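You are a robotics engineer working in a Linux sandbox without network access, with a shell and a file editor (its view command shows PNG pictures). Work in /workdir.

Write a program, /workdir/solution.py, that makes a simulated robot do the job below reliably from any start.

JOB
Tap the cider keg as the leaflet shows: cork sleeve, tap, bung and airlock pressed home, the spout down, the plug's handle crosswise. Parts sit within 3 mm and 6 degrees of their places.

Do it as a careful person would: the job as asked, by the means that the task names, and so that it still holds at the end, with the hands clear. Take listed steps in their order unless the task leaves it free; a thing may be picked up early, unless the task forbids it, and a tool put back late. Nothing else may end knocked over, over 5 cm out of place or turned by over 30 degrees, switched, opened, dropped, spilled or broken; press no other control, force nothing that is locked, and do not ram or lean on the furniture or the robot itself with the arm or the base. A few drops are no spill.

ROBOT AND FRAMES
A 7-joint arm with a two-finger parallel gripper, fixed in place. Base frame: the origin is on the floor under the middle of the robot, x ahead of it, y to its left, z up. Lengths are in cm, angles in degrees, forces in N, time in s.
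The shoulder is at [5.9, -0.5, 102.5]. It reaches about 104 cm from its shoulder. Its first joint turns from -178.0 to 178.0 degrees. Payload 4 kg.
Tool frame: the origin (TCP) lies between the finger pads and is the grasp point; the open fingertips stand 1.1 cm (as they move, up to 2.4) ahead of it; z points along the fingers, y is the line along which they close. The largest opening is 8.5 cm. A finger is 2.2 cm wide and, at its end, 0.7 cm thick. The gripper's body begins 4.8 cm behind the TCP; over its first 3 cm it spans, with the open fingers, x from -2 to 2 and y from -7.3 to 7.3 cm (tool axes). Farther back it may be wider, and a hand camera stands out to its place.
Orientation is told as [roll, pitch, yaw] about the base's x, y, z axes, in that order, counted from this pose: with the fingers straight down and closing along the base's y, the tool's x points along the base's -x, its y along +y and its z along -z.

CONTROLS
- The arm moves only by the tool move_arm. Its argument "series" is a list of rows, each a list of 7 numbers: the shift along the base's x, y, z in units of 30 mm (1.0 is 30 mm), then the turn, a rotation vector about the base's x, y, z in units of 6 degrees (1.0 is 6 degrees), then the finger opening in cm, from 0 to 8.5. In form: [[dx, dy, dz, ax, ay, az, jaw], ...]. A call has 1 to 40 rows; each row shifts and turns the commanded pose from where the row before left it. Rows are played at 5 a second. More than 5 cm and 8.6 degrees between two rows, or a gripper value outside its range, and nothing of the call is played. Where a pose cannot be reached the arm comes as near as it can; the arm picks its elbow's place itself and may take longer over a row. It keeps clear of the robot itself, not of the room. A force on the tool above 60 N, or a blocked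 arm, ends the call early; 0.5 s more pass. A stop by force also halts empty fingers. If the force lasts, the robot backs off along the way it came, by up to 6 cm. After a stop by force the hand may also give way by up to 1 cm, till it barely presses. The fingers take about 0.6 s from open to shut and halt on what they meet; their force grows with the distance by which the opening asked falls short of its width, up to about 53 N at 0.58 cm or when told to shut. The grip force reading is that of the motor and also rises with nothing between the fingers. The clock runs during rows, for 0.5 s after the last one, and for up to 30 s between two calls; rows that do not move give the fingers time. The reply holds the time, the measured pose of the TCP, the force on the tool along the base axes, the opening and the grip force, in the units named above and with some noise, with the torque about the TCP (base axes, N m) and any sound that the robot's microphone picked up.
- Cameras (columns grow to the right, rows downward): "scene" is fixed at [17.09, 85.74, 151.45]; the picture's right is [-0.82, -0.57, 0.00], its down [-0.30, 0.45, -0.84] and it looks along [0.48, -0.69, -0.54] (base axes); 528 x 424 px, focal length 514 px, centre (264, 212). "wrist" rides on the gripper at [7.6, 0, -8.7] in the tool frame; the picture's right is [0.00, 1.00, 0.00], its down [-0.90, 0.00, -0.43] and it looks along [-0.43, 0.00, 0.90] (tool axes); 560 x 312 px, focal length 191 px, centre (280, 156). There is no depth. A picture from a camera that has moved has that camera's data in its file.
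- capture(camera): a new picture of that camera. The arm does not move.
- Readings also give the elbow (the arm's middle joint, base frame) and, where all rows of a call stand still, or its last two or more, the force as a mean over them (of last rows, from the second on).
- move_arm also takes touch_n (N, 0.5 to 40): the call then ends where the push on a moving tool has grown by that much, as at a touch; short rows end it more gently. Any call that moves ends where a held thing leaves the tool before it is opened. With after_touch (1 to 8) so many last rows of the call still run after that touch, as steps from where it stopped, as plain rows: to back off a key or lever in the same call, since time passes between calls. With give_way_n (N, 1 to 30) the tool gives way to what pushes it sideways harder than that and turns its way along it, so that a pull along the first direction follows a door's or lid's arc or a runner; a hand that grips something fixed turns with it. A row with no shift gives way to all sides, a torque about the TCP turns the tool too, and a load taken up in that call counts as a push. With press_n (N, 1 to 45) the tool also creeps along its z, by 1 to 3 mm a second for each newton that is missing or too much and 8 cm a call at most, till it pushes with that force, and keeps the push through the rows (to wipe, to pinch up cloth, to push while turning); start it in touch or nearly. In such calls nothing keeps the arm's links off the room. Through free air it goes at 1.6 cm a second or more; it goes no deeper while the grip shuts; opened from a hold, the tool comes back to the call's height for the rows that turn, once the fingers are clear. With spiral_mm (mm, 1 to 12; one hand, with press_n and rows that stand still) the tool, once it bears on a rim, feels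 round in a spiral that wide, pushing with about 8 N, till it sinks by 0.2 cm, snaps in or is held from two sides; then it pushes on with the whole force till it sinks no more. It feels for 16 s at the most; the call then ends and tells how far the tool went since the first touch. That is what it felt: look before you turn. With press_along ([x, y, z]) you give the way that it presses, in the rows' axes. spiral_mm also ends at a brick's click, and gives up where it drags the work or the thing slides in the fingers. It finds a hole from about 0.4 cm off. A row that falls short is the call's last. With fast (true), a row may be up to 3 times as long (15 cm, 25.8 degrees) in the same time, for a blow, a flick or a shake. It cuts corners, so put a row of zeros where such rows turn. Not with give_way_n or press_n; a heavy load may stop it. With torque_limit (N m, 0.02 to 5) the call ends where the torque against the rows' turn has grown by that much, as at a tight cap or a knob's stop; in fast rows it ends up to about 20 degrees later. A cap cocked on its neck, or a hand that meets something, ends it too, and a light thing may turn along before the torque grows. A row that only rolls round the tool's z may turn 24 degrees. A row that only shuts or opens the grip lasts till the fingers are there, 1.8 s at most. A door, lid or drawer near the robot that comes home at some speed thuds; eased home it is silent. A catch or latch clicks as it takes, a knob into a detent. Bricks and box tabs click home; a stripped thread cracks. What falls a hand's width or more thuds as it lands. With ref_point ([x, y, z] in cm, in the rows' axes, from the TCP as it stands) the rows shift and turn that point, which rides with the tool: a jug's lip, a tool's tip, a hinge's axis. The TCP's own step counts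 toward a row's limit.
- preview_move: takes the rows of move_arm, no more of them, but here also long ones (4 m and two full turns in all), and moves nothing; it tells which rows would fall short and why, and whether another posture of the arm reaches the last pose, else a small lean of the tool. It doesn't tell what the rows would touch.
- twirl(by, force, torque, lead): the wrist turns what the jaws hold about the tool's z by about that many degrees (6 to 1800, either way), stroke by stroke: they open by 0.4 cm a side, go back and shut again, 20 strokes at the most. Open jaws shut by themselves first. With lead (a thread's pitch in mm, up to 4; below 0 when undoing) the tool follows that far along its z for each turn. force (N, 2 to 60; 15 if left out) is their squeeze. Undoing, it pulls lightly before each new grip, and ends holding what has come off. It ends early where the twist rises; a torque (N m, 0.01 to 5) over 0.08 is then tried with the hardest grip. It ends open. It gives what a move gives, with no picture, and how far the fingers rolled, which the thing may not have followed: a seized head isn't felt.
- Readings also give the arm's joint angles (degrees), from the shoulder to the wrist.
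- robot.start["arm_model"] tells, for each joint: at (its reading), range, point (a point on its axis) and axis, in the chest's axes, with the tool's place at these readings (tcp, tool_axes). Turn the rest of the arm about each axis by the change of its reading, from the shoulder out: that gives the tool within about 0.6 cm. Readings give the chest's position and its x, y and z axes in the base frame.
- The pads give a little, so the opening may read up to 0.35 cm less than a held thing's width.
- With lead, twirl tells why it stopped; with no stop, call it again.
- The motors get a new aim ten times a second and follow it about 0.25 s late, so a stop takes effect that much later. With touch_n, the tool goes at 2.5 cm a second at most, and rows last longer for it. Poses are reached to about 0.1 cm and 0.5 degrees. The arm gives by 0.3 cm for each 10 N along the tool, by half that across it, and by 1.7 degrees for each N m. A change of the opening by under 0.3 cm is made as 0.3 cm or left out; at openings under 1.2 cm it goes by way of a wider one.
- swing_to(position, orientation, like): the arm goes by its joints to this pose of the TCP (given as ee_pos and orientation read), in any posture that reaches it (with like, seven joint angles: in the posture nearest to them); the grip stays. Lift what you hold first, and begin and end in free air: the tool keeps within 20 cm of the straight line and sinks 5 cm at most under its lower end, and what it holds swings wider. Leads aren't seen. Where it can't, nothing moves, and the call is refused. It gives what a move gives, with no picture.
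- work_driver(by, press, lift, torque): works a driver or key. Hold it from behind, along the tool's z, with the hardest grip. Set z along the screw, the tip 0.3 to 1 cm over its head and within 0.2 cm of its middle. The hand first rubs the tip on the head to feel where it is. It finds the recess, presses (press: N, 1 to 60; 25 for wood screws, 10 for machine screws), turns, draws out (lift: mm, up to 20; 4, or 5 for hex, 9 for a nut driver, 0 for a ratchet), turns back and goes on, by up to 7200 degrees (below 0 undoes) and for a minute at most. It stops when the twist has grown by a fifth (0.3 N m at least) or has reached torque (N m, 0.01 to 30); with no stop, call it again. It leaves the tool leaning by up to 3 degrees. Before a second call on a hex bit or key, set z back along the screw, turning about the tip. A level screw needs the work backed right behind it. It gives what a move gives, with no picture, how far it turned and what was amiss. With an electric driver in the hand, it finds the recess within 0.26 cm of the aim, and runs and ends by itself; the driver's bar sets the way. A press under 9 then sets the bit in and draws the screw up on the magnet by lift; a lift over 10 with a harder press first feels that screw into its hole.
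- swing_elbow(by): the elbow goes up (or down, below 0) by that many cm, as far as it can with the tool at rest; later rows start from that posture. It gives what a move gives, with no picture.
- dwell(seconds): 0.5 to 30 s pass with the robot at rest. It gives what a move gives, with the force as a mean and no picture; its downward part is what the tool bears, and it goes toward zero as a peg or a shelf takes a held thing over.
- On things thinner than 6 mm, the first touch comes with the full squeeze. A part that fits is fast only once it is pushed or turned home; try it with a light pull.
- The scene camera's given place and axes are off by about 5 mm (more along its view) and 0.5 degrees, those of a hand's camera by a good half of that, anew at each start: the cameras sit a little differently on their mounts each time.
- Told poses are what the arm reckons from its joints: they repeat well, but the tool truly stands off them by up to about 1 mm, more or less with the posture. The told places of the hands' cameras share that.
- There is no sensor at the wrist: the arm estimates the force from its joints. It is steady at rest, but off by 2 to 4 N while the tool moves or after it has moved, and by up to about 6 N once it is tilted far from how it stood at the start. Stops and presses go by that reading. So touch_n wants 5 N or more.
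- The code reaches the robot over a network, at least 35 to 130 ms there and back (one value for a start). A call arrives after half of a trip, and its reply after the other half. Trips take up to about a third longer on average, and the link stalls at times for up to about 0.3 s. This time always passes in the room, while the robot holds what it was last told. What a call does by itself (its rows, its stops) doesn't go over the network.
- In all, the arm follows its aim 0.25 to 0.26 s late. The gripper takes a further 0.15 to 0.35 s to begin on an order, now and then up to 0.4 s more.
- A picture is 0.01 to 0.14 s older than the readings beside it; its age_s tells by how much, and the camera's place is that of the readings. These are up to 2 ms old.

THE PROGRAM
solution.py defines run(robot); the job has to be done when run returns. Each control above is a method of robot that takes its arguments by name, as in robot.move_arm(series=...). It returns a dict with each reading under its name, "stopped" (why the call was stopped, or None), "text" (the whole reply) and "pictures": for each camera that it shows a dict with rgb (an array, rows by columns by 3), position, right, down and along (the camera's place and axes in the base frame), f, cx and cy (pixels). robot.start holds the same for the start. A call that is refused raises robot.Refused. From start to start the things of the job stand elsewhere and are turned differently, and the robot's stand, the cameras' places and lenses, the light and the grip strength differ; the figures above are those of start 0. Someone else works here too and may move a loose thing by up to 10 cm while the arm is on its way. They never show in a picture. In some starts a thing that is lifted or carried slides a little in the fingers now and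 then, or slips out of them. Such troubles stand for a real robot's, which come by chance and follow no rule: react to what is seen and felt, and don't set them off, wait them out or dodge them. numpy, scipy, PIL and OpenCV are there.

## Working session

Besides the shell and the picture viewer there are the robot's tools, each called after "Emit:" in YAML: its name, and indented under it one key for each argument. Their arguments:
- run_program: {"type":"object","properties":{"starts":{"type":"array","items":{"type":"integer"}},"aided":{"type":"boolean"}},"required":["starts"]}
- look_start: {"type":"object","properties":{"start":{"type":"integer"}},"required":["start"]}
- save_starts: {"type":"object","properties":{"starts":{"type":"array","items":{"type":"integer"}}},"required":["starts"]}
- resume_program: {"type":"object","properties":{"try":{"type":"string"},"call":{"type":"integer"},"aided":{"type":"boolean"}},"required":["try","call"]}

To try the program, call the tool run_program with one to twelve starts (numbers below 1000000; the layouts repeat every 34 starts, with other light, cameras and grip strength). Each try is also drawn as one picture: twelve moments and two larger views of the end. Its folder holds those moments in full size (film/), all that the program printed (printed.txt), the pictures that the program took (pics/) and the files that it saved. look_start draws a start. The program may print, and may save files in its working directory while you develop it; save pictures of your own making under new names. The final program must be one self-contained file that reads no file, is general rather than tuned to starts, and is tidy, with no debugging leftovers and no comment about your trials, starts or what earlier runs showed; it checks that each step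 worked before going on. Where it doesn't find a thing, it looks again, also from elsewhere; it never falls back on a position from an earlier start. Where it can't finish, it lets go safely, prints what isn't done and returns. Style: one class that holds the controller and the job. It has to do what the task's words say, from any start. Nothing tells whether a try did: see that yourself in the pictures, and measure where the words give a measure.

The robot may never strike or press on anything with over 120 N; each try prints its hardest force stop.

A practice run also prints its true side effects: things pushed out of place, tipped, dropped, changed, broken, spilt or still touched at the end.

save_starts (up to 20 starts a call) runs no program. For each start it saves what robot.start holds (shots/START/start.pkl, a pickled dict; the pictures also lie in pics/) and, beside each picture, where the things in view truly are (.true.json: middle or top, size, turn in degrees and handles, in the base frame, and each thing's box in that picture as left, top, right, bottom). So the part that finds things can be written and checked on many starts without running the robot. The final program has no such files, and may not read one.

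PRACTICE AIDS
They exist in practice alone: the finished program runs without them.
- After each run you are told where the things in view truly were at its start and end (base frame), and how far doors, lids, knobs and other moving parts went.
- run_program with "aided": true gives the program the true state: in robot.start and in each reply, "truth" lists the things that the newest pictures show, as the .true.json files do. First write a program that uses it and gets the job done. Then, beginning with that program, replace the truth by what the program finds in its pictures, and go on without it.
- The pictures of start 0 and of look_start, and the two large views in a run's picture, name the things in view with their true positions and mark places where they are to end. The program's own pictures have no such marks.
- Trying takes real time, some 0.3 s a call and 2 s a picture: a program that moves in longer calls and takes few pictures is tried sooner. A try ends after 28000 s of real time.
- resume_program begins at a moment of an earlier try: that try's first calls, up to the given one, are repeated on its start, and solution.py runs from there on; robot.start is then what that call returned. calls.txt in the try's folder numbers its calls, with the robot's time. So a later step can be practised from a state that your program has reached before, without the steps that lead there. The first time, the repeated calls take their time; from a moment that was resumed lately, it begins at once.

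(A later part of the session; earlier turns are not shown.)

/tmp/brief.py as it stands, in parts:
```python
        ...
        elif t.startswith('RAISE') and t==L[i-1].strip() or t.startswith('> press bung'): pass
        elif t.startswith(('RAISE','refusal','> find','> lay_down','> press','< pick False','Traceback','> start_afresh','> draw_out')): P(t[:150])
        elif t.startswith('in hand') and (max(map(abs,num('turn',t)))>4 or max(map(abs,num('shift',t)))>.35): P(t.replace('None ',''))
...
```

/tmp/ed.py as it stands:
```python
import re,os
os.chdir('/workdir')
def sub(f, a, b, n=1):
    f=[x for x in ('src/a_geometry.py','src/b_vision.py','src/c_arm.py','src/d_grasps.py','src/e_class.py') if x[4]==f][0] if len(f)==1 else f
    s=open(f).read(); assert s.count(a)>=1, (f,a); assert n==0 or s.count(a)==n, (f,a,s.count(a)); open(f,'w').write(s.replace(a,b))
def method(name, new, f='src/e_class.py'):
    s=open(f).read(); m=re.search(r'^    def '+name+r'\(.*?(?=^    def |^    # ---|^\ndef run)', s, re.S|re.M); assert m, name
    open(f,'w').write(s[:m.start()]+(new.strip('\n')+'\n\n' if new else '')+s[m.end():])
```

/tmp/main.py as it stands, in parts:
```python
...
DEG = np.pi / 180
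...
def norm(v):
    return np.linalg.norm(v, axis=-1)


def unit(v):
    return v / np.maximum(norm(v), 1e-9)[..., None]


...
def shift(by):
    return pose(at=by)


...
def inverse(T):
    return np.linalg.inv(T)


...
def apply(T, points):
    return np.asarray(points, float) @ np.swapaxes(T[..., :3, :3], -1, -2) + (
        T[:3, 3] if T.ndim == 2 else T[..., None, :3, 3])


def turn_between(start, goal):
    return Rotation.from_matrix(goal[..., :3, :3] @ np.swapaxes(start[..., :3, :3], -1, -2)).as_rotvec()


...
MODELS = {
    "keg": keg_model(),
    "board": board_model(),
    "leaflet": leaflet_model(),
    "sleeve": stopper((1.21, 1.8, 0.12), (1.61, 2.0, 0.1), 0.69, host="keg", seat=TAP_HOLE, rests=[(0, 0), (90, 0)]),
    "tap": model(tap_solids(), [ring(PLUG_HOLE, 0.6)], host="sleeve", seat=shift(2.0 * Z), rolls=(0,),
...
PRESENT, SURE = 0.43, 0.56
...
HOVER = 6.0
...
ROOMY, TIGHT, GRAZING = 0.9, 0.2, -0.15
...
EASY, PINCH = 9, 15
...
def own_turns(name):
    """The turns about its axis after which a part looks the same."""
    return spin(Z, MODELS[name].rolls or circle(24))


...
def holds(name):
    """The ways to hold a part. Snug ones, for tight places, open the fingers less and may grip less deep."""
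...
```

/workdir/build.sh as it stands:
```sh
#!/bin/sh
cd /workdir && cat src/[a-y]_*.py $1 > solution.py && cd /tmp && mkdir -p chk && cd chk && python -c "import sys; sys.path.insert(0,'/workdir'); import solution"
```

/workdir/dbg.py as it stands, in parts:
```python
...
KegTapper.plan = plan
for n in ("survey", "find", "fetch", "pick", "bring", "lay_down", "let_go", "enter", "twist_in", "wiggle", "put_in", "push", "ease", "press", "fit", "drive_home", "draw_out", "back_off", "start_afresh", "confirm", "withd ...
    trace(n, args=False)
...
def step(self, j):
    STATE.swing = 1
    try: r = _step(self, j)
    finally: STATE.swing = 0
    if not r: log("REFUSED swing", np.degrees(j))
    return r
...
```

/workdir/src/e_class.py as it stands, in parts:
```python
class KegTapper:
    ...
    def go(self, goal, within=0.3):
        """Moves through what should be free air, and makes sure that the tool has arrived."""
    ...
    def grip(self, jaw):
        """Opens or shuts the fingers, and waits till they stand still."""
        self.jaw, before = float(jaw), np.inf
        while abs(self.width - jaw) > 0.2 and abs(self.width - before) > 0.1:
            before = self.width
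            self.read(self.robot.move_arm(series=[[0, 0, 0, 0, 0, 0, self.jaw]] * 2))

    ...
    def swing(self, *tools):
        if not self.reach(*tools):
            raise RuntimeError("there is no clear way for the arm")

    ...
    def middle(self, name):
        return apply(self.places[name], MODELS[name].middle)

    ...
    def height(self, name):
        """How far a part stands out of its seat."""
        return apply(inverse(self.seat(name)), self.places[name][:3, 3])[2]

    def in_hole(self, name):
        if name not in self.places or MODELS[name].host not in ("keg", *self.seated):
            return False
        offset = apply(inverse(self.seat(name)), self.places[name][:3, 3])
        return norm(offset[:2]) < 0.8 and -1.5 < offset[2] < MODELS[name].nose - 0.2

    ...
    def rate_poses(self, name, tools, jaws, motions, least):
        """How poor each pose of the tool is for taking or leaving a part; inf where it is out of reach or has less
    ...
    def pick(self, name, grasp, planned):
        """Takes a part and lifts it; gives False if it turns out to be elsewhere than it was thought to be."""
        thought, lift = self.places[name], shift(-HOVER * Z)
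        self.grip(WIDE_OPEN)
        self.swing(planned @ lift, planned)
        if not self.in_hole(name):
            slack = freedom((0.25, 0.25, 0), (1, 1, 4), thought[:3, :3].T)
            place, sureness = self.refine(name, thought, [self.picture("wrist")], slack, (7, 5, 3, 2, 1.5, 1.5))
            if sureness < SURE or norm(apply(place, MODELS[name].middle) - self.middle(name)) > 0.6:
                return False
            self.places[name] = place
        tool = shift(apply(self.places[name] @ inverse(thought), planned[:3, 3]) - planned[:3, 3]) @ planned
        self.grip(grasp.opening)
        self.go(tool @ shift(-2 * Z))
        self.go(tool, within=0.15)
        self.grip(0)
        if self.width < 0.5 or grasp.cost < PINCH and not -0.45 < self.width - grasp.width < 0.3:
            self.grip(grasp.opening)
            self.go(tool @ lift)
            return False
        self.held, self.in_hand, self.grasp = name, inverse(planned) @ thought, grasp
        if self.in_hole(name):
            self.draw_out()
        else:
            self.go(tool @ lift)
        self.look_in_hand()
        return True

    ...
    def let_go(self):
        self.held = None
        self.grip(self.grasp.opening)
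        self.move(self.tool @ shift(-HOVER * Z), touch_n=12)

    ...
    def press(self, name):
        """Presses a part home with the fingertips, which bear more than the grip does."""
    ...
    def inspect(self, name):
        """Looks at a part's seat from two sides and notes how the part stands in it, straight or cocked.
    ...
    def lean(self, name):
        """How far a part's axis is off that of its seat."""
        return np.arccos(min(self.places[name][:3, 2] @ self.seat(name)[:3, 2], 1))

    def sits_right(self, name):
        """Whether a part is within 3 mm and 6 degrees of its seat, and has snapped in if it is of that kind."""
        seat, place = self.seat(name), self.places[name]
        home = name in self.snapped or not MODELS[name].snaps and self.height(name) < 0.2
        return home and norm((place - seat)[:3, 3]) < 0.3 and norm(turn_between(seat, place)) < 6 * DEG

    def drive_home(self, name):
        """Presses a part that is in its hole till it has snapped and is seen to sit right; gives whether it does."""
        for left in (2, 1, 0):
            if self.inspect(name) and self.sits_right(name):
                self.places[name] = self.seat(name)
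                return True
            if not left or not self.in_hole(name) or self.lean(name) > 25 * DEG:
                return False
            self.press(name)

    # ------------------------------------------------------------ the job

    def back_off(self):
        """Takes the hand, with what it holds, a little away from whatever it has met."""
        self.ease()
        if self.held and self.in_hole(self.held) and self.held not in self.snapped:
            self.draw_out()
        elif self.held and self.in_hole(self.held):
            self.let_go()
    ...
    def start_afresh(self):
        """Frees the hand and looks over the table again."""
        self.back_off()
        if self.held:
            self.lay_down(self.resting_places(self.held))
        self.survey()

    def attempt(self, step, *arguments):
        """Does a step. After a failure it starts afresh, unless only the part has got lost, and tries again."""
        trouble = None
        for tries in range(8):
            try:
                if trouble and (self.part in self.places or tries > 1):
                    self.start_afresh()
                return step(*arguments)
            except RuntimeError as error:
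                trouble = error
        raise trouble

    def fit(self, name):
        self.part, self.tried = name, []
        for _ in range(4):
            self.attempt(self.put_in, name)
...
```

```bash
cd /tmp; cp -r /workdir/src /workdir/src_v5; cat > e1.py <<'EOF'
from ed import *
sub('e','''            if sureness < SURE or norm(apply(place, MODELS[name].middle) - self.middle(name)) > 0.6:
                return False
            self.places[name] = place
''','''            if sureness > SURE and norm(apply(place, MODELS[name].middle) - self.middle(name)) < 0.6:
                self.places[name] = place
            elif grasp.cost < PINCH:
                return False
''')
method('attempt','''
    def attempt(self, step, *arguments):
        """Does a step, and tries it again after a failure: afresh, unless only the part has slipped away."""
        slips, failures, trouble = self.slips, 0, None
        while failures < 7 and self.slips < slips + 12:
            try:
                if trouble and (self.part in self.places or failures > 1):
                    self.start_afresh()
                before = self.slips
                return step(*arguments)
            except RuntimeError as error:
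                trouble = error
                failures += "slipped" not in str(error)
        raise trouble
'''.replace('''                before = self.slips
''','').replace('slips, failures, trouble = self.slips, 0, None','failures, trouble = 0, None').replace('while failures < 7 and self.slips < slips + 12:','while failures < 7:').replace('failures += "slipped" not in str(error)','failures += 0.4 if "slipped" in str(error) else 1'))
method('sits_right','''
    def sits_right(self, name):
        """Whether a part is within 3 mm and 6 degrees of its seat, and has snapped in if it is of that kind."""
        shape, seat = MODELS[name], self.seat(name)
        home = name in self.snapped or not shape.snaps and self.height(name) < 0.2
        near = norm(self.middle(name) - apply(seat, shape.middle)) < 0.3
        return home and near and norm(turn_between(seat, self.places[name])) < 6 * DEG

    def straighten(self, name):
        """Sets a part that leans in its hole upright, by shutting the pads on it where it ought to stand."""
        seat, grasps, turns = self.seat(name), holds(name), own_turns(name)
        grasps = grasps[grasps.opening == grasps.opening[0]]
        tools = (seat @ turns[:, None] @ grasps.tool).reshape(-1, 4, 4)
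        across = np.abs(tools[:, :3, 1] @ unit(self.places[name][:3, 2] - seat[:3, 2]))
        costs = np.tile(grasps.cost, len(turns)) + 30 * (1 - across) - apply(inverse(seat), tools[:, :3, 3])[:, 2]
        costs += self.rate_poses(name, tools, (grasps.width[0], grasps.opening[0]), [], TIGHT)
        if np.isfinite(costs).any():
            tool, self.grasp = tools[costs.argmin()], grasps[0]
            self.swing(tool @ shift(-HOVER * Z), tool)
            self.go(tool, within=0.15)
            self.grip(0)
            self.let_go()
''')
method('drive_home','''
    def drive_home(self, name):
        """Presses or straightens a part that is in its hole till it is seen to sit right; gives whether it does."""
        straightenings = presses = 2
        while self.inspect(name) and self.in_hole(name) and self.lean(name) < 25 * DEG:
            if straightenings and name in self.snapped and self.lean(name) * MODELS[name].back > 0.17:
                straightenings -= 1
                self.straighten(name)
            elif self.sits_right(name):
                self.places[name] = self.seat(name)
                return True
            elif presses:
                presses -= 1
                self.press(name)
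            else:
                break
        return False
''')
EOF
python e1.py; cd /workdir; grep -n "def attempt" -A14 src/e_class.py; grep -n "def inspect" -A24 src/e_class.py | tail -5
```

```text
774:    def attempt(self, step, *arguments):
775-        """Does a step, and tries it again after a failure: afresh, unless only the part has slipped away."""
776-        failures, trouble = 0, None
777-        while failures < 7:
778-            try:
779-                if trouble and (self.part in self.places or failures > 1):
780-                    self.start_afresh()
781-                return step(*arguments)
782-            except RuntimeError as error:
783-                trouble = error
784-                failures += 0.4 if "slipped" in str(error) else 1
785-        raise trouble
786-
787-    def fit(self, name):
788-        self.part, self.tried = name, []
707-        self.places.update({name: place} if support > PRESENT else {})
708-        return support > PRESENT
709-
710-    def lean(self, name):
711-        """How far a part's axis is off that of its seat."""
```

```bash
cd /tmp; cat > e2.py <<'EOF'
from ed import *
method('drive_home','''
    def drive_home(self, name):
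        """Presses or straightens a part that is in its hole till it is seen to sit right; gives whether it does."""
        straightenings = presses = 2
        while True:
            seen = self.inspect(name)
            if not self.in_hole(name) or self.lean(name) > 25 * DEG:
                return False
            if seen and straightenings and name in self.snapped and self.lean(name) * MODELS[name].back > 0.17:
                straightenings -= 1
                self.straighten(name)
            elif seen and self.sits_right(name):
                self.places[name] = self.seat(name)
                return True
            elif presses:
                presses -= 1
                self.press(name)
            else:
                return False
''')
EOF
python e2.py; cd /workdir; sed -i 's/"press", "fit", "drive_home"/"press", "straighten", "fit", "drive_home"/' dbg.py; sed -i "s/'> lay_down','> press'/'> lay_down','> straighten','> press'/" /tmp/brief.py; ./build.sh dbg.py && echo ok
```

```text
ok
```

Emit:
run_program:
  starts: [50,72,78,80,46,47,48,49,88,89,93,94]
  aided: true

```text
start 50: the program ran to its end; ended at 1692 s after 872 calls; force stops 0; side effects: keg key is still touched; picture: runs/035_start50/film.png
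truly, at the start (base frame, cm): tap plug middle [46.0, 69.2, 76.5], turned 58.0 degrees; cork sleeve middle [43.3, 58.0, 76.4], turned -85.0 degrees; wooden tap middle [45.0, 48.1, 78.1], turned -85.0 degrees; wooden bung middle [32.5, 55.7, 75.7], turned 141.0 degrees; white airlock middle [63.6, 51.5, 75.6], turned 94.0 degrees
truly, at the end (base frame, cm): tap plug middle [-0.1, 13.3, 15.1], turned 40.0 degrees; cork sleeve middle [43.9, 28.0, 84.0], turned -90.0 degrees; wooden tap middle [38.9, 28.0, 83.5], turned -90.0 degrees; wooden bung middle [32.5, 55.7, 75.7], turned 141.0 degrees; white airlock middle [63.6, 51.5, 75.6], turned 94.0 degrees
Not done: plug, bung, airlock: the plug is not to be seen.

start 72: the program ran to its end; ended at 594 s after 299 calls; force stops 0; side effects: none; picture: runs/035_start72/film.png
truly, at the start (base frame, cm): tap plug middle [40.4, 29.1, 76.5], turned 51.0 degrees; cork sleeve middle [52.9, 51.7, 76.4], turned -67.0 degrees; wooden tap middle [57.4, 42.7, 78.1], turned -67.0 degrees; wooden bung middle [46.6, 42.6, 75.7], turned -126.0 degrees; white airlock middle [46.6, 47.3, 75.6], turned -104.0 degrees
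truly, at the end (base frame, cm): tap plug middle [43.0, 18.0, 85.5], turned 90.0 degrees; cork sleeve middle [48.9, 18.0, 84.0], turned -90.0 degrees; wooden tap middle [43.9, 18.0, 83.5], turned -90.0 degrees; wooden bung middle [59.4, 18.0, 95.9], turned -90.0 degrees; white airlock middle [59.4, 18.0, 99.3], turned -132.0 degrees
The keg is tapped.

start 78: the program ran to its end; ended at 602 s after 308 calls; force stops 0; side effects: none; picture: runs/035_start78/film.png
truly, at the start (base frame, cm): tap plug middle [36.5, 29.8, 76.5], turned 88.0 degrees; cork sleeve middle [40.8, 18.2, 76.4], turned -45.0 degrees; wooden tap middle [48.4, 11.7, 78.1], turned -45.0 degrees; wooden bung middle [64.4, 15.1, 75.7], turned 57.0 degrees; white airlock middle [58.8, 18.4, 75.6], turned -158.0 degrees
truly, at the end (base frame, cm): tap plug middle [60.1, -6.4, 85.5], turned -45.0 degrees; cork sleeve middle [64.2, -2.2, 84.0], turned -45.0 degrees; wooden tap middle [60.7, -5.7, 83.5], turned -45.0 degrees; wooden bung middle [71.7, 5.3, 95.9], turned -135.0 degrees; white airlock middle [71.7, 5.4, 99.3], turned -120.0 degrees
The keg is tapped.

start 80: the program ran to its end; ended at 1041 s after 533 calls; force stops 0; side effects: none; picture: runs/035_start80/film.png
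truly, at the start (base frame, cm): tap plug middle [28.1, 55.2, 76.5], turned 47.0 degrees; cork sleeve middle [36.7, 54.0, 76.4], turned -90.0 degrees; wooden tap middle [37.5, 44.0, 78.1], turned -90.0 degrees; wooden bung middle [50.3, 47.1, 75.7], turned 70.0 degrees; white airlock middle [38.0, 61.9, 75.6], turned 174.0 degrees
truly, at the end (base frame, cm): tap plug middle [32.9, 23.0, 85.5], turned 90.0 degrees; cork sleeve middle [38.9, 23.0, 84.0], turned -90.0 degrees; wooden tap middle [33.9, 23.0, 83.5], turned -90.0 degrees; wooden bung middle [49.4, 23.0, 95.9], turned 90.0 degrees; white airlock middle [49.4, 23.0, 99.3], turned 124.0 degrees
The keg is tapped.

start 46: the program ran to its end; ended at 1119 s after 521 calls; force stops 0; side effects: none; picture: runs/035_start46/film.png
truly, at the start (base frame, cm): tap plug middle [28.1, 55.2, 76.5], turned 47.0 degrees; cork sleeve middle [36.7, 54.0, 76.4], turned -90.0 degrees; wooden tap middle [37.5, 44.0, 78.1], turned -90.0 degrees; wooden bung middle [50.3, 47.1, 75.7], turned 70.0 degrees; white airlock middle [38.0, 61.9, 75.6], turned 174.0 degrees
truly, at the end (base frame, cm): tap plug middle [33.0, 23.0, 85.5], turned 90.0 degrees; cork sleeve middle [38.9, 23.0, 84.0], turned -90.0 degrees; wooden tap middle [33.9, 23.0, 83.5], turned -90.0 degrees; wooden bung middle [49.4, 23.0, 95.9], turned 90.0 degrees; white airlock middle [49.4, 22.9, 99.3], turned 153.0 degrees
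The keg is tapped.

start 47: the program ran to its end; ended at 593 s after 279 calls; force stops 0; side effects: none; picture: runs/035_start47/film.png
truly, at the start (base frame, cm): tap plug middle [56.6, 32.2, 76.5], turned -155.0 degrees; cork sleeve middle [37.5, 46.0, 76.4], turned -96.0 degrees; wooden tap middle [37.2, 36.0, 78.1], turned -96.0 degrees; wooden bung middle [28.6, 31.3, 75.7], turned 45.0 degrees; white airlock middle [39.1, 51.5, 75.6], turned -17.0 degrees
truly, at the end (base frame, cm): tap plug middle [32.9, 18.0, 85.5], turned -90.0 degrees; cork sleeve middle [38.9, 18.0, 84.0], turned -90.0 degrees; wooden tap middle [33.9, 18.0, 83.5], turned -90.0 degrees; wooden bung middle [49.4, 18.0, 95.9], turned 90.0 degrees; white airlock middle [49.4, 18.0, 99.3], turned -78.0 degrees
The keg is tapped.

start 48: the program ran to its end; ended at 763 s after 388 calls; force stops 0; side effects: none; picture: runs/035_start48/film.png
truly, at the start (base frame, cm): tap plug middle [48.6, 13.5, 76.5], turned 16.0 degrees; cork sleeve middle [39.5, 32.9, 76.4], turned -50.0 degrees; wooden tap middle [46.5, 25.8, 78.1], turned -50.0 degrees; wooden bung middle [58.3, 24.3, 75.7], turned 71.0 degrees; white airlock middle [35.4, 40.4, 75.6], turned -179.0 degrees; fittings board middle [45.1, 29.8, 75.7], turned -50.0 degrees
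truly, at the end (base frame, cm): tap plug middle [60.1, 7.7, 85.5], turned -45.0 degrees; cork sleeve middle [64.2, 11.9, 84.0], turned 135.0 degrees; wooden tap middle [60.7, 8.4, 83.5], turned -45.0 degrees; wooden bung middle [71.7, 19.4, 95.9], turned 135.0 degrees; white airlock middle [71.7, 19.4, 99.3], turned 129.0 degrees; fittings board middle [45.1, 29.8, 75.7], turned -50.0 degrees
The keg is tapped.

start 49: the program ran to its end; ended at 732 s after 365 calls; force stops 1, the hardest at 60 N; side effects: none; picture: runs/035_start49/film.png
truly, at the start (base frame, cm): tap plug middle [75.3, 4.9, 76.5], turned 93.0 degrees; cork sleeve middle [49.4, 4.3, 76.4], turned -92.0 degrees; wooden tap middle [49.8, -5.8, 78.1], turned -92.0 degrees; wooden bung middle [69.1, -4.4, 75.7], turned -140.0 degrees; white airlock middle [66.3, -15.8, 75.6], turned -137.0 degrees
truly, at the end (base frame, cm): tap plug middle [48.0, -27.1, 85.5], turned 90.0 degrees; cork sleeve middle [53.8, -27.0, 84.0], turned -90.0 degrees; wooden tap middle [48.9, -27.0, 83.5], turned -90.0 degrees; wooden bung middle [64.4, -27.0, 95.9], turned -90.0 degrees; white airlock middle [64.5, -26.9, 99.3], turned 176.0 degrees
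The keg is tapped.

start 88: the program ran to its end; ended at 594 s after 294 calls; force stops 0; side effects: none; picture: runs/035_start88/film.png
truly, at the start (base frame, cm): tap plug middle [52.2, 41.1, 76.5], turned -121.0 degrees; cork sleeve middle [36.1, 53.7, 76.4], turned -101.0 degrees; wooden tap middle [35.1, 43.7, 78.1], turned -101.0 degrees; wooden bung middle [41.3, 63.5, 75.7], turned 136.0 degrees; white airlock middle [25.5, 53.5, 75.6], turned -159.0 degrees; fittings board middle [37.3, 47.4, 75.7], turned -101.0 degrees
truly, at the end (base frame, cm): tap plug middle [32.9, 23.0, 85.4], turned -90.0 degrees; cork sleeve middle [38.9, 23.0, 84.0], turned -90.0 degrees; wooden tap middle [33.9, 23.0, 83.5], turned -90.0 degrees; wooden bung middle [49.4, 23.0, 95.9], turned 180.0 degrees; white airlock middle [49.4, 22.9, 99.3], turned 140.0 degrees; fittings board middle [37.3, 47.4, 75.7], turned -101.0 degrees
The keg is tapped.

start 89: the program ran to its end; ended at 640 s after 307 calls; force stops 0; side effects: none; picture: runs/035_start89/film.png
truly, at the start (base frame, cm): tap plug middle [51.8, 33.9, 76.5], turned 127.0 degrees; cork sleeve middle [36.7, 49.0, 76.4], turned -90.0 degrees; wooden tap middle [37.5, 39.0, 78.1], turned -90.0 degrees; wooden bung middle [35.9, 29.6, 75.7], turned 4.0 degrees; white airlock middle [34.6, 58.5, 75.6], turned -142.0 degrees
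truly, at the end (base frame, cm): tap plug middle [33.0, 18.0, 85.5], turned -90.0 degrees; cork sleeve middle [38.9, 18.0, 84.0], turned -90.0 degrees; wooden tap middle [33.9, 18.0, 83.5], turned -90.0 degrees; wooden bung middle [49.4, 18.0, 95.9], turned -90.0 degrees; white airlock middle [49.4, 18.0, 99.3], turned 138.0 degrees
The keg is tapped.

start 93: the program ran to its end; ended at 540 s after 265 calls; force stops 0; side effects: none; picture: runs/035_start93/film.png
truly, at the start (base frame, cm): tap plug middle [38.4, 33.5, 76.5], turned -151.0 degrees; cork sleeve middle [28.4, 60.8, 76.4], turned -45.0 degrees; wooden tap middle [36.1, 54.3, 78.1], turned -45.0 degrees; wooden bung middle [25.1, 41.6, 75.7], turned 84.0 degrees; white airlock middle [21.0, 52.1, 75.6], turned 161.0 degrees
truly, at the end (base frame, cm): tap plug middle [45.9, 29.0, 85.5], turned 136.0 degrees; cork sleeve middle [50.1, 33.1, 84.0], turned -45.0 degrees; wooden tap middle [46.6, 29.6, 83.5], turned -45.0 degrees; wooden bung middle [57.6, 40.6, 95.9], turned 135.0 degrees; white airlock middle [57.6, 40.6, 99.3], turned 143.0 degrees
The keg is tapped.

start 94: the program ran to its end; ended at 650 s after 327 calls; force stops 0; side effects: none; picture: runs/035_start94/film.png
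truly, at the start (base frame, cm): tap plug middle [56.1, 37.0, 76.5], turned -101.0 degrees; cork sleeve middle [40.0, 48.4, 76.4], turned -96.0 degrees; wooden tap middle [39.7, 38.4, 78.1], turned -96.0 degrees; wooden bung middle [34.3, 31.4, 75.7], turned 47.0 degrees; white airlock middle [54.6, 47.9, 75.6], turned 164.0 degrees
truly, at the end (base frame, cm): tap plug middle [37.9, 18.0, 85.4], turned -90.0 degrees; cork sleeve middle [43.9, 18.0, 84.0], turned -90.0 degrees; wooden tap middle [38.9, 18.0, 83.5], turned -90.0 degrees; wooden bung middle [54.4, 18.0, 95.9], turned 90.0 degrees; white airlock middle [54.4, 18.0, 99.3], turned 173.0 degrees
The keg is tapped.
```

```bash
cd /tmp; export OMP_NUM_THREADS=1; python brief.py '035_*' | cut -c1-260
```

```text
===== 035_start46
fit sleeve @23 t34 | w3.2 o4.6 c2.2 z [ 0.25  0.02 -0.97]  
fit tap @68 t146 | w2.6 o4.0 c0.4 z [ 0.27  0.   -0.96]  
fit plug @105 t226 | w4.0 o5.3 c0.0 z [ 0.18 -0.18 -0.97]  
fit bung @146 t300 | w4.0 o5.4 c2.6 z [ 0.03 -0.01 -1.  ]   | w4.0 o5.4 c2.5 z [-0.19  0.13 -0.97]  
   > draw_out @211 t434
fit airlock @289 t594 | w3.3 o4.7 c0.4 z [ 0.12  0.25 -0.96]  
   refusal: it found no way there; nothing moved
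   RAISE the airlock cannot be put in as it is held
   > start_afresh @308 t647
   > lay_down @309 t658
   refusal: it found no way there; nothing moved
   refusal: it found no way there; nothing moved
   refusal: it found no way there; nothing moved
   refusal: it found no way there; nothing moved
   > find airlock @362 t769 | w3.3 o4.7 c0.4 z [-0.03 -0.45 -0.89]  
     #413 w4.72 f [1.34 0.34 0.12]  thud
   sits airlock False off [-0.44  1.8  -1.38] ang [  0.06  -0.12 105.02] sup 0.35 | w3.3 o4.7 c0.0 z [-0.    0.26 -0.97]  
   < pick False cpu 0.1
   > find airlock @425 t924
   sits airlock GONE sup 0.38 | w3.3 o4.7 c0.4 z [ 0.24  0.06 -0.97]  
   refusal: it found no way there; nothing moved
   refusal: it found no way there; nothing moved
end ['> withdraw @514 t1100']

===== 035_start47
fit sleeve @23 t35 | w3.2 o4.6 c2.2 z [ 0.24 -0.06 -0.97]  
fit tap @56 t125 | w2.6 o4.0 c2.3 z [ 0.01  0.   -1.  ]  
fit plug @92 t207 | w4.0 o5.3 c0.0 z [ 0.1  -0.24 -0.97]  
fit bung @140 t302 | w4.0 o5.4 c2.6 z [-0.01 -0.02 -1.  ]  
fit airlock @201 t428 | w3.3 o4.7 c0.4 z [-0.02 -0.23 -0.97]  
end ['> withdraw @272 t576']

===== 035_start48
fit sleeve @22 t28 | w3.2 o4.6 c2.2 z [ 0.22  0.13 -0.97]  
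     #39 w0.00 f [-1.7 -1.2  1.3] the held thing left the tool; the commanded pose i
   RAISE the sleeve has slipped out of the fingers
   > find sleeve @39 t82 | w3.2 o3.9 c4.4 z [ 0.27  0.26 -0.93] rests 31 [0. 0. 1.] 
   > lay_down @67 t144 | w3.2 o4.6 c2.7 z [ 0.2  -0.17 -0.97]  
fit tap @122 t263 | w2.6 o4.0 c0.4 z [ 0.2   0.17 -0.97]  
fit plug @156 t333 | w4.0 o5.3 c0.0 z [-0.07  0.22 -0.97]  
fit bung @198 t408 | w4.0 o5.4 c2.7 z [ 0.16 -0.22 -0.96]  
     #258 w0.00 f [-4.1 -3.9  3. ] stopped in row 2: the arm was blocked; the command
fit airlock @291 t559 | w3.3 o4.7 c0.4 z [-0.17 -0.17 -0.97]  
   > straighten airlock @331 t648
   refusal: it found no way there; nothing moved
end ['> withdraw @383 t750']

===== 035_start49
fit sleeve @23 t36 | w3.2 o4.6 c2.2 z [ 0.24 -0.08 -0.97]  
   < pick False cpu 0.2
   > find sleeve @34 t84 | w3.2 o4.6 c2.2 z [ 0.22  0.11 -0.97]  
fit tap @85 t184 | w2.6 o4.0 c0.4 z [ 0.26 -0.01 -0.97]  
fit plug @120 t261 | w4.0 o5.3 c0.0 z [ 0.26  0.02 -0.96]  
fit bung @167 t341 | w4.0 o5.4 c2.6 z [ 0.  0. -1.]  
fit airlock @261 t515 | w3.3 o4.7 c0.4 z [ 0.3  -0.36 -0.88]  
end ['> withdraw @359 t718']

===== 035_start50
fit sleeve @23 t36 | w3.2 o4.6 c2.2 z [ 0.27 -0.07 -0.96]  
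fit tap @69 t154 | w2.6 o4.0 c0.4 z [ 0.26  0.03 -0.96]  
fit plug @104 t233 | w1.1 o2.5 c2.9 z [ 0.26  0.44 -0.86] rests 52 [0. 0. 1.] 
   > lay_down @121 t264 | w4.0 o5.3 c0.0 z [ 0.06  0.25 -0.97]  
     #157 w0.32 f [-1.6 -1.   1.1] the held thing left the tool; the commanded pose i thud, thud
   RAISE the plug has slipped out of the fingers
   > find plug @157 t335
   RAISE the plug is not to be seen
   > start_afresh @232 t457
   > find plug @254 t494
   RAISE the plug is not to be seen
   > start_afresh @351 t680
   > find plug @375 t720
   RAISE the plug is not to be seen
   > start_afresh @471 t910
   > find plug @493 t947
   RAISE the camera cannot be brought there
   > start_afresh @519 t1010
   > find plug @548 t1062
   RAISE the plug is not to be seen
   > start_afresh @617 t1196
   > find plug @640 t1236
   RAISE the plug is not to be seen
   > start_afresh @759 t1466
   > find plug @780 t1500
   RAISE the plug is not to be seen
end ['> withdraw @865 t1671']

===== 035_start72
fit sleeve @27 t41 | w3.2 o4.6 c2.2 z [ 0.28 -0.01 -0.96]  
fit tap @63 t131 | w2.6 o4.0 c0.4 z [ 0.24  0.1  -0.97]  
fit plug @99 t207 | w4.0 o5.3 c0.0 z [ 0.21 -0.17 -0.96]  
fit bung @136 t274 | w4.0 o5.4 c2.6 z [-0.01 -0.01 -1.  ]  
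fit airlock @201 t400 | w3.3 o4.7 c0.4 z [ 0.45 -0.15 -0.88]  
   > straighten airlock @245 t491
end ['> withdraw @293 t578']

===== 035_start78
fit sleeve @22 t28 | w3.2 o4.6 c2.2 z [ 0.18  0.16 -0.97]  
fit tap @63 t133 | w2.6 o4.0 c0.4 z [ 0.18  0.19 -0.97]  
   in hand tap shift [0.18 0.04 0.52] turn [0. 0. 0.] err [-0.18 -0.25  0.09]
fit plug @97 t204 | w4.0 o5.3 c0.0 z [-0.02  0.01 -1.  ]  
fit bung @149 t288 | w4.0 o5.4 c2.5 z [ 0.1  -0.5  -0.86]  
fit airlock @231 t438 | w3.3 o4.7 c0.4 z [-0.08 -0.25 -0.96]  
end ['> withdraw @302 t588']

===== 035_start80
fit sleeve @23 t34 | w3.2 o4.6 c2.2 z [ 0.24 -0.06 -0.97]  
     #42 w0.00 f [ 1.9 -0.3 -0.8] the held thing left the tool; the commanded pose i
   RAISE the sleeve has slipped out of the fingers
   > find sleeve @42 t92
   sits sleeve GONE sup 0.36 | w3.8 o5.2 c3.5 z [-0.02  0.78 -0.63] rests 31 [-0.98  0.2   0.  ] 
   > lay_down @81 t164
     #84 w0.00 f [ 0.1 -0.1  1.2] the held thing left the tool; the commanded pose i
   RAISE the sleeve has slipped out of the fingers
   > find sleeve @84 t169 | w3.2 o4.6 c2.2 z [-0.32 -0.15 -0.94]  
   RAISE the sleeve cannot be put in as it is held
   > start_afresh @106 t210
   > lay_down @107 t233 | w3.2 o4.6 c2.2 z [ 0.26 -0.06 -0.96]  
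fit tap @184 t390 | w2.6 o4.0 c0.4 z [ 0.26  0.   -0.97]  
fit plug @221 t468 | w4.0 o5.3 c0.0 z [ 0.18 -0.15 -0.97]  
fit bung @266 t541 | w4.0 o5.4 c2.6 z [ 0.03  0.   -1.  ]   | w4.0 o5.4 c1.6 z [ 0.26  0.16 -0.95]  
   > draw_out @371 t737
fit airlock @434 t849 | w3.3 o4.7 c0.4 z [ 0.11  0.24 -0.96]  
end ['> withdraw @526 t1021']

===== 035_start88
fit sleeve @21 t29 | w3.2 o4.6 c2.2 z [ 0.26 -0.05 -0.97]  
fit tap @66 t131 | w2.6 o4.0 c0.4 z [ 0.26 -0.05 -0.96]  
fit plug @101 t209 | w4.0 o5.3 c0.0 z [ 0.22 -0.14 -0.97]  
fit bung @146 t296 | w4.0 o5.4 c2.7 z [ 0.01  0.26 -0.97]  
fit airlock @214 t421 | w3.3 o4.7 c0.4 z [-0.2   0.44 -0.87]  
end ['> withdraw @287 t574']

===== 035_start89
fit sleeve @22 t33 | w3.2 o4.6 c2.2 z [ 0.26  0.09 -0.96]  
fit tap @62 t138 | w2.6 o4.0 c2.3 z [ 0.  0. -1.]  
fit plug @101 t227 | w4.0 o5.3 c0.0 z [-0.01 -0.01 -1.  ]  
fit bung @149 t315 | w4.0 o5.4 c2.6 z [ 0.   -0.01 -1.  ]  
fit airlock @211 t441 | w3.3 o4.7 c0.4 z [-0.38  0.31 -0.87]  
   > straighten airlock @256 t537
end ['> withdraw @300 t622']

===== 035_start93
fit sleeve @24 t39 | w3.2 o4.6 c2.2 z [ 0.19  0.16 -0.97]  
fit tap @70 t148 | w2.6 o4.0 c0.4 z [ 0.18  0.19 -0.96]  
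fit plug @107 t229 | w4.0 o5.3 c0.2 z [-0.13  0.24 -0.96]  
fit bung @151 t311 | w4.0 o5.4 c2.7 z [ 0.28 -0.05 -0.96]  
fit airlock @183 t388 | w3.3 o4.7 c0.4 z [-0.05 -0.23 -0.97]  
end ['> withdraw @259 t526']

===== 035_start94
fit sleeve @23 t30 | w3.2 o4.6 c2.2 z [ 0.25 -0.02 -0.97]  
fit tap @64 t133 | w2.6 o4.0 c0.4 z [ 0.26 -0.03 -0.96]  
fit plug @100 t212 | w4.0 o5.3 c0.0 z [ 0.23 -0.04 -0.97]  
   in hand plug shift [ 0.39  0.09 -0.35] turn [-0.  0.  0.] err [ 0.14 -0.11  0.38]
fit bung @143 t294 | w4.0 o5.4 c2.6 z [ 0.01 -0.02 -1.  ]  
fit airlock @175 t358 | w3.3 o4.7 c0.4 z [-0.05  0.22 -0.97]  
     #190 w0.00 f [ 0.3  0.  -0.8] the held thing left the tool; the commanded pose i
   RAISE the airlock has slipped out of the fingers
   > find airlock @190 t394 | w3.3 o4.7 c0.0 z [ 0.87  0.01 -0.5 ] rests 28 [-0.91  0.4   0.  ] 
   > lay_down @235 t472
     #236 w0.00 f [ 0.   0.5 -2.9] the held thing left the tool; the commanded pose i
   RAISE the airlock has slipped out of the fingers
   > find airlock @236 t478 | w3.3 o4.7 c0.4 z [ 0.46 -0.11 -0.88]  
   in hand airlock shift [-0.08 -0.02  0.21] turn [ 0.94 -8.84 -1.23] err [ 0.01 -0.06  0.24]
end ['> withdraw @320 t633']
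```

```bash
cd /workdir/runs; grep -n "fit plug" -A62 035_start50/log.txt | cut -c1-190 | sed -n 18,64p; sed -n 140,160p 035_start50/calls.txt | cut -c1-220; tail -12 035_start50/log.txt | cut -c1-200
```

```text
124-        > bring @121 t264
125-        < bring <[-0. -0.  0.] z[0. 0. 1.] y[ 0.  1. -0.]> cpu 2.7
126-        #135 picture wrist no 19
127-        in hand plug shift [-0.05 -0.04 -0.03] turn [-0.  0. -0.] None err [-0.16 -0.14 -0.04]
128-        #136 [ 59.76 -13.29  81.92] w1.19 f [ 0.4 -0.8  0.2]   
129-        #137 [ 59.82 -13.29  79.89] w1.19 f [-0.1 -1.2  4.7]   
130-        > ease @137 t294
131-        > let_go @137 t294
132-          #138 [ 59.79 -13.27  79.75] w2.48 f [ 0.67 -1.06  3.3 ]   
133-          #139 [ 56.82 -12.55  84.97] w2.48 f [ 0.3 -0.1 -0.5]   
134-      plan plug w4.0 o5.3 c0.0 z [ 0.06  0.25 -0.97] rests 0 [] cpu 3
135-      > pick plug @139 t299
136-        #140 [ 56.83 -12.54  84.97] w8.53 f [ 0.28 -0.18 -0.6 ]   
137-        #143 picture wrist no 20
138-        #144 [ 59.89 -15.24  84.29] w5.40 f [-0.87 -0.36 -0.01]   
139-        #145 [ 60.19 -14.3   80.47] w5.40 f [-1.3  0.3 -1.3]   
140-        #146 [ 60.44 -13.8   78.41] w5.40 f [-1.9 -1.  -0.3]   
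141-        #147 [ 60.45 -13.81  78.45] w4.00 f [-2.13 -1.01 -0.38]   
142-        #148 [ 60.45 -13.81  78.45] w4.00 f [-2.17 -0.97 -0.36]   
143-        #149 [ 59.97 -15.41  84.36] w4.00 f [-1.1  0.6 -1.2]   
144-        #150 picture wrist no 21
145-        in hand plug shift [-0.03 -0.04 -0.02] turn [ 0. -0.  0.] None err [-0.03 -0.18 -0.06]
146-      < pick True cpu 1.7
147-    > enter plug @150 t320
148-      > bring @150 t320
149-        #157 [38.62 17.5  91.  ] w0.32 f [-1.6 -1.   1.1] the held thing left the tool; the commanded pose i thud, thud 
150-        RAISE the plug has slipped out of the fingers
151-      RAISE the plug has slipped out of the fingers
152-    RAISE the plug has slipped out of the fingers
153-  > put_in plug @157 t335
154-    > fetch plug @157 t335
155-      > find plug @157 t335
156-        #158 [38.64 17.48 91.01] w8.48 f [-1.58 -1.08  1.02]   
157-        #160 picture wrist no 22
158-        #161 picture scene no 23
159-        > search_part plug @161 t339
160-        < search_part (<[87.54 97.03 75.41] z[ 0.38 -0.77  0.52] y[0.4  0.64 0.66]>, 0.35) cpu 2.2
161-        #164 picture wrist no 24
162-        #165 picture scene no 25
163-        > search_part plug @165 t345
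164-        < search_part (<[ 88.62 -34.85  77.01] z[ 0.26 -0.82 -0.51] y[ 0.95  0.31 -0.01]>, 0.33) cpu 3.1
165-        #170 picture wrist no 26
166-        #171 picture scene no 27
167-        > search_part plug @171 t355
168-        < search_part (<[ 89.2  -36.09  76.64] z[0.16 0.04 0.99] y[ 0.56  0.82 -0.12]>, 0.43) cpu 4.2
169-        #180 picture wrist no 28
140 303.7 s move_arm
141 306.1 s swing_to
142 308.4 s swing_to
143 308.5 s capture
144 310.2 s move_arm
145 312.4 s move_arm
146 313.8 s move_arm
147 316.0 s move_arm
148 317.0 s move_arm
149 320.0 s move_arm
150 320.1 s capture
151 323.7 s swing_to
152 325.4 s swing_to
153 327.1 s swing_to
154 329.1 s swing_to
155 331.3 s swing_to
156 333.0 s swing_to
157 335.4 s swing_to
158 337.2 s move_arm
159 339.0 s swing_to
160 339.1 s capture
        #855 picture scene no 203
        > search_part plug @855 t1652
        < search_part (<[ 88.92 -35.63  76.35] z[ 0.3  -0.94  0.17] y[ 0.95  0.3  -0.03]>, 0.43) cpu 3.8
        #864 picture wrist no 204
        #865 picture scene no 205
        > search_part plug @865 t1671
        < search_part (<[83.02 99.64 75.08] z[ 0.81 -0.37  0.46] y[0.05 0.82 0.58]>, 0.28) cpu 4.1
        RAISE the plug is not to be seen
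      RAISE the plug is not to be seen
    RAISE the plug is not to be seen
  RAISE the plug is not to be seen
> withdraw @865 t1671
```

View /workdir/runs/035_start50/film.png

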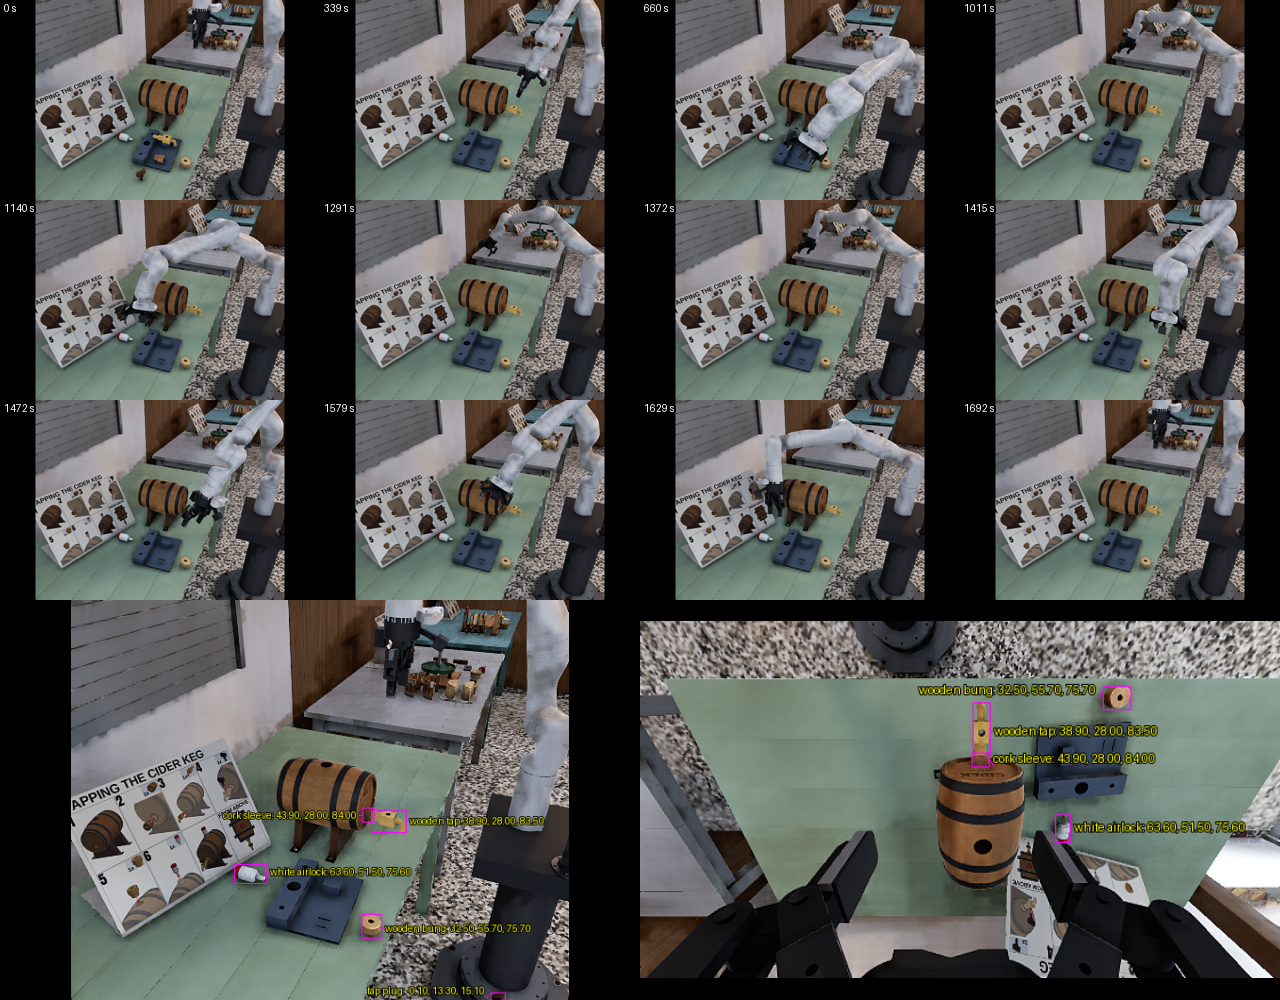

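```bash
cd /tmp; export OMP_NUM_THREADS=1; cat t_drop.py; python t_drop.py '0[23]*' 2>&1 | cut -c1-200 | tail -60
```

```text
from lib import *
import re
for f in sorted(glob.glob('/workdir/runs/'+sys.argv[1]+'/all.pkl')):
    A=pickle.load(open(f,'rb')); S=A['shots']; o=[]; L=[l.strip() for l in open(f.replace('all.pkl','log.txt'))]; cur=None
    for i,l in enumerate(L):
        if l.startswith('> pick'): cur=dict(n=l.split()[2],d='?',sl='')
        if l.startswith('plan'): W=float(l.split()[2][1:])
        m=re.match(r'#(\d+) picture wrist no (\d+)',l)
        if m and cur and S[int(m.group(2))]['held']:
            s=S[int(m.group(2))]; n=s['held']; ih=s['in_hand']
            if cur['d']=='?':
                w=s['width']; P=apply(ih,MODELS[n].skin); side=np.abs(P[:,1])>np.abs(P[np.abs(P[:,0])<1.1,1]).max()-.12; ins=side&(np.abs(P[:,0])<1.1)
                cur['d']='%.1f'%(fingertip(w)-P[ins,2].min()); cur['c']=int(m.group(1)); cur['w']=W
            sh=[float(x) for x in re.search(r'shift \[(.*?)\]',L[i+1]).group(1).split()]
            if np.hypot(sh[0],sh[2])>.35: cur['sl']+='(%.1f,%.1f)'%(sh[0],sh[2])
        if cur and l.startswith('#') and 'left the tool' in l:
            o.append('%s w%.1f d%s%s DROP+%s'%(cur['n'][:3],W,cur['d'],cur['sl'],int(l.split()[0][1:])-cur['c'] if 'c' in cur else 'lift')); cur=None
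        if cur and l.startswith('> let_go'): o.append('%s d%s%s'%(cur['n'][:3],cur['d'],cur['sl'])); cur=None
    print(f.split('/')[-2][1:].replace('_start','_'),' | '.join(o))
26_0 sle d0.8 | tap d2.2 | plu d1.8 | bun d0.9 | air d1.3
26_1 sle d0.8 | tap d1.9 | plu w4.0 d1.0 DROP+4 | plu w4.0 d1.0 DROP+5 | plu d0.9 | plu w4.0 d2.1(0.0,0.3)(-0.7,0.2) DROP+130 | plu d1.1 | plu d2.1 | bun d0.9 | air d1.4
26_41 sle d1.0 | tap d1.9(-0.2,0.5) | plu d1.8(-0.1,0.4) | plu d1.0 | plu d1.0 | plu d2.1 | bun d0.9 | air d2.3(-0.2,0.4)
26_42 sle w3.2 d? DROP+lift | sle d0.8 | sle d0.8(0.1,-0.5) | tap d1.9 | plu d2.1 | bun d0.9(0.2,-0.4) | air d1.2
27_36 sle d0.8(-0.5,0.5)(0.3,-0.5) | tap d2.2(-0.2,0.5) | plu d2.2(-0.3,0.3)(0.2,-0.5) | bun d0.9(0.4,-0.6) | bun d0.9 | air d0.8(-0.5,0.5)
27_39 sle d0.8(-0.3,0.4) | tap d2.2 | plu d2.6 | bun d0.9 | air d1.2
27_45 sle d0.8 | tap d1.9 | plu d2.1(0.1,0.4) | bun d0.9 | air d0.9(0.3,-0.5)
27_50 sle d0.8 | tap d2.2 | plu d3.0(-0.4,0.3) | plu d-0.1(-0.1,0.4) | plu w4.0 d2.2 DROP+2 | plu d0.8(0.6,-0.1)(-0.3,0.3) | bun d0.9(0.3,-0.7) | air d1.1
27_51 sle d0.8(-0.5,0.4)(0.2,-0.3) | tap d1.9(-0.3,0.7) | plu d2.6(0.4,-0.0)(0.3,-0.2)
27_52 sle d0.8 | tap d2.2 | plu d-0.4 | plu d2.2 | bun d0.9 | air d1.0
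27_53 sle w3.2 d0.8 DROP+4
27_56 sle d0.8(-0.2,0.5)(0.2,-0.3) | tap d1.9(-0.2,0.5) | plu d2.1 | bun d0.9 | air d0.8
27_57 sle d1.0 | tap d1.9
27_58 sle d0.8 | tap d2.2 | plu d2.5 | plu d2.2 | bun d0.9 | air d1.3
27_62 sle d0.8 | tap d2.2 | plu d2.2 | bun d1.4 | bun w4.0 d1.1 DROP+2
27_63 sle w3.2 d? DROP+lift | sle d0.8(-0.2,0.4) | tap d2.1 | plu d2.2 | bun w4.0 d? DROP+lift | bun d0.9 | air d0.9
33_50 sle d0.8 | tap d2.2 | plu d3.0 | plu d2.1 | bun d0.9 | air d1.1
33_51 sle w3.2 d? DROP+lift | sle d0.8 | tap d1.9 | plu d2.1 | bun d0.9 | air d1.2
33_53 sle d0.8 | tap d1.9 | plu w4.0 d? DROP+lift | plu d2.1 | bun d1.1 | air d1.8 | air d1.8
33_57 sle w3.2 d? DROP+lift | sle d0.8 | tap d1.9 | plu d2.1(0.3,0.2) | bun d1.5 | bun d0.9(-0.0,0.6)
33_62 sle d0.8 | tap d2.2 | plu d2.2 | bun d1.5 | bun d1.1(0.5,-0.0) | air d1.5
33_63 sle d0.8 | tap d2.2 | plu d2.6 | bun d1.0 | air d0.9
34_50 sle d0.8 | tap d2.2 | plu w1.1 d-0.6(0.2,-0.5) DROP+9 | plu d0.7(0.6,0.5) | bun d0.9 | air d1.2
34_57 sle d0.8 | tap d1.9 | plu d2.1 | bun d1.5 | bun d0.9 | air d1.3
34_69 sle d0.8 | tap d1.9 | plu d0.8 | plu d1.0 | plu d2.1 | bun d0.9 | air d1.4
34_71 sle d0.8 | tap d1.9 | plu d2.1 | bun d0.9 | air d1.3
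34_72 sle d0.8 | sle d1.2 | tap d2.2 | plu d2.2 | bun d0.9 | air d1.3
34_74 sle d0.8 | tap d2.2 | plu d2.2 | bun d0.9 | air d1.3
34_75 sle d0.8 | tap d1.9 | plu w1.1 d2.0 DROP+8 | plu w4.0 d0.9 DROP+2 | plu w4.0 d0.9 DROP+1 | plu w4.0 d0.7 DROP+2 | plu d1.1(0.3,0.2) | plu w4.0 d2.1 DROP+2 | plu d1.1 | plu d2.1 | bun d0.9 | bun 
34_77 sle d0.8 | tap d2.2 | plu d2.2 | bun d0.9 | air d1.1
34_78 sle d1.0 | tap d2.2 | plu w4.0 d2.1 DROP+6 | plu d0.7 | plu d0.8(-0.5,0.1) | plu w4.0 d0.8 DROP+30 | plu w4.0 d1.0 DROP+7 | plu d0.8(0.3,0.2) | plu w4.0 d0.8 DROP+8
34_79 sle d0.8 | tap d1.9 | plu d2.1 | bun d0.9 | air d0.8 | air d1.4
34_80 sle w3.2 d1.0 DROP+6 | sle d1.9 | sle d1.0 | tap d2.2 | plu w4.0 d2.2 DROP+4 | plu d1.1(0.2,-0.4) | plu d0.9(-0.2,0.3) | plu w4.0 d2.2 DROP+4 | plu d0.8 | plu d1.1 | plu d2.1 | bun w4.0 d0.9 DRO
34_92 sle d0.8 | tap d2.2 | plu d2.5 | plu d2.6 | bun d0.9 | bun d0.9 | air d1.1
35_46 sle d0.8 | tap d2.2 | plu d2.2 | bun d0.9 | bun d1.2 | air d1.3 | air d1.3 | air d0.8
35_47 sle d0.8 | tap d1.9 | plu d2.2 | bun d0.9 | air d1.5
35_48 sle w3.2 d0.8 DROP+4 | sle d0.9 | sle d1.0 | tap d2.2 | plu d2.6 | bun d1.1 | air d1.1
35_49 sle d1.0 | tap d2.2 | plu d2.2 | bun d0.9 | air d1.4
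35_50 sle d0.8 | tap d2.2 | plu d-0.6 | plu w4.0 d2.6 DROP+7
35_72 sle d1.0 | tap d2.2 | plu d2.2 | bun d0.9 | air d1.3
35_78 sle d0.8 | tap d2.2(0.2,0.5) | plu d2.1(0.3,-0.2) | bun d1.2 | air d1.1
35_80 sle w3.2 d1.0 DROP+6 | sle w3.8 d2.1 DROP+3 | sle d1.0 | sle d0.8 | tap d2.2 | plu d2.2 | bun d0.9 | bun d1.3 | air d1.4
35_88 sle d1.0 | tap d2.2 | plu d2.2 | bun d1.0 | air d1.4
35_89 sle d0.8 | tap d1.9 | plu d2.1(0.2,-0.3) | bun d0.9 | air d1.3
35_93 sle d1.0 | tap d2.2 | plu d1.8 | bun d1.1 | air d1.3
35_94 sle d0.8 | tap d2.2 | plu d2.2(0.4,-0.3) | bun d0.9 | air w3.3 d1.1 DROP+2 | air w3.3 d2.2 DROP+1 | air d1.6
```

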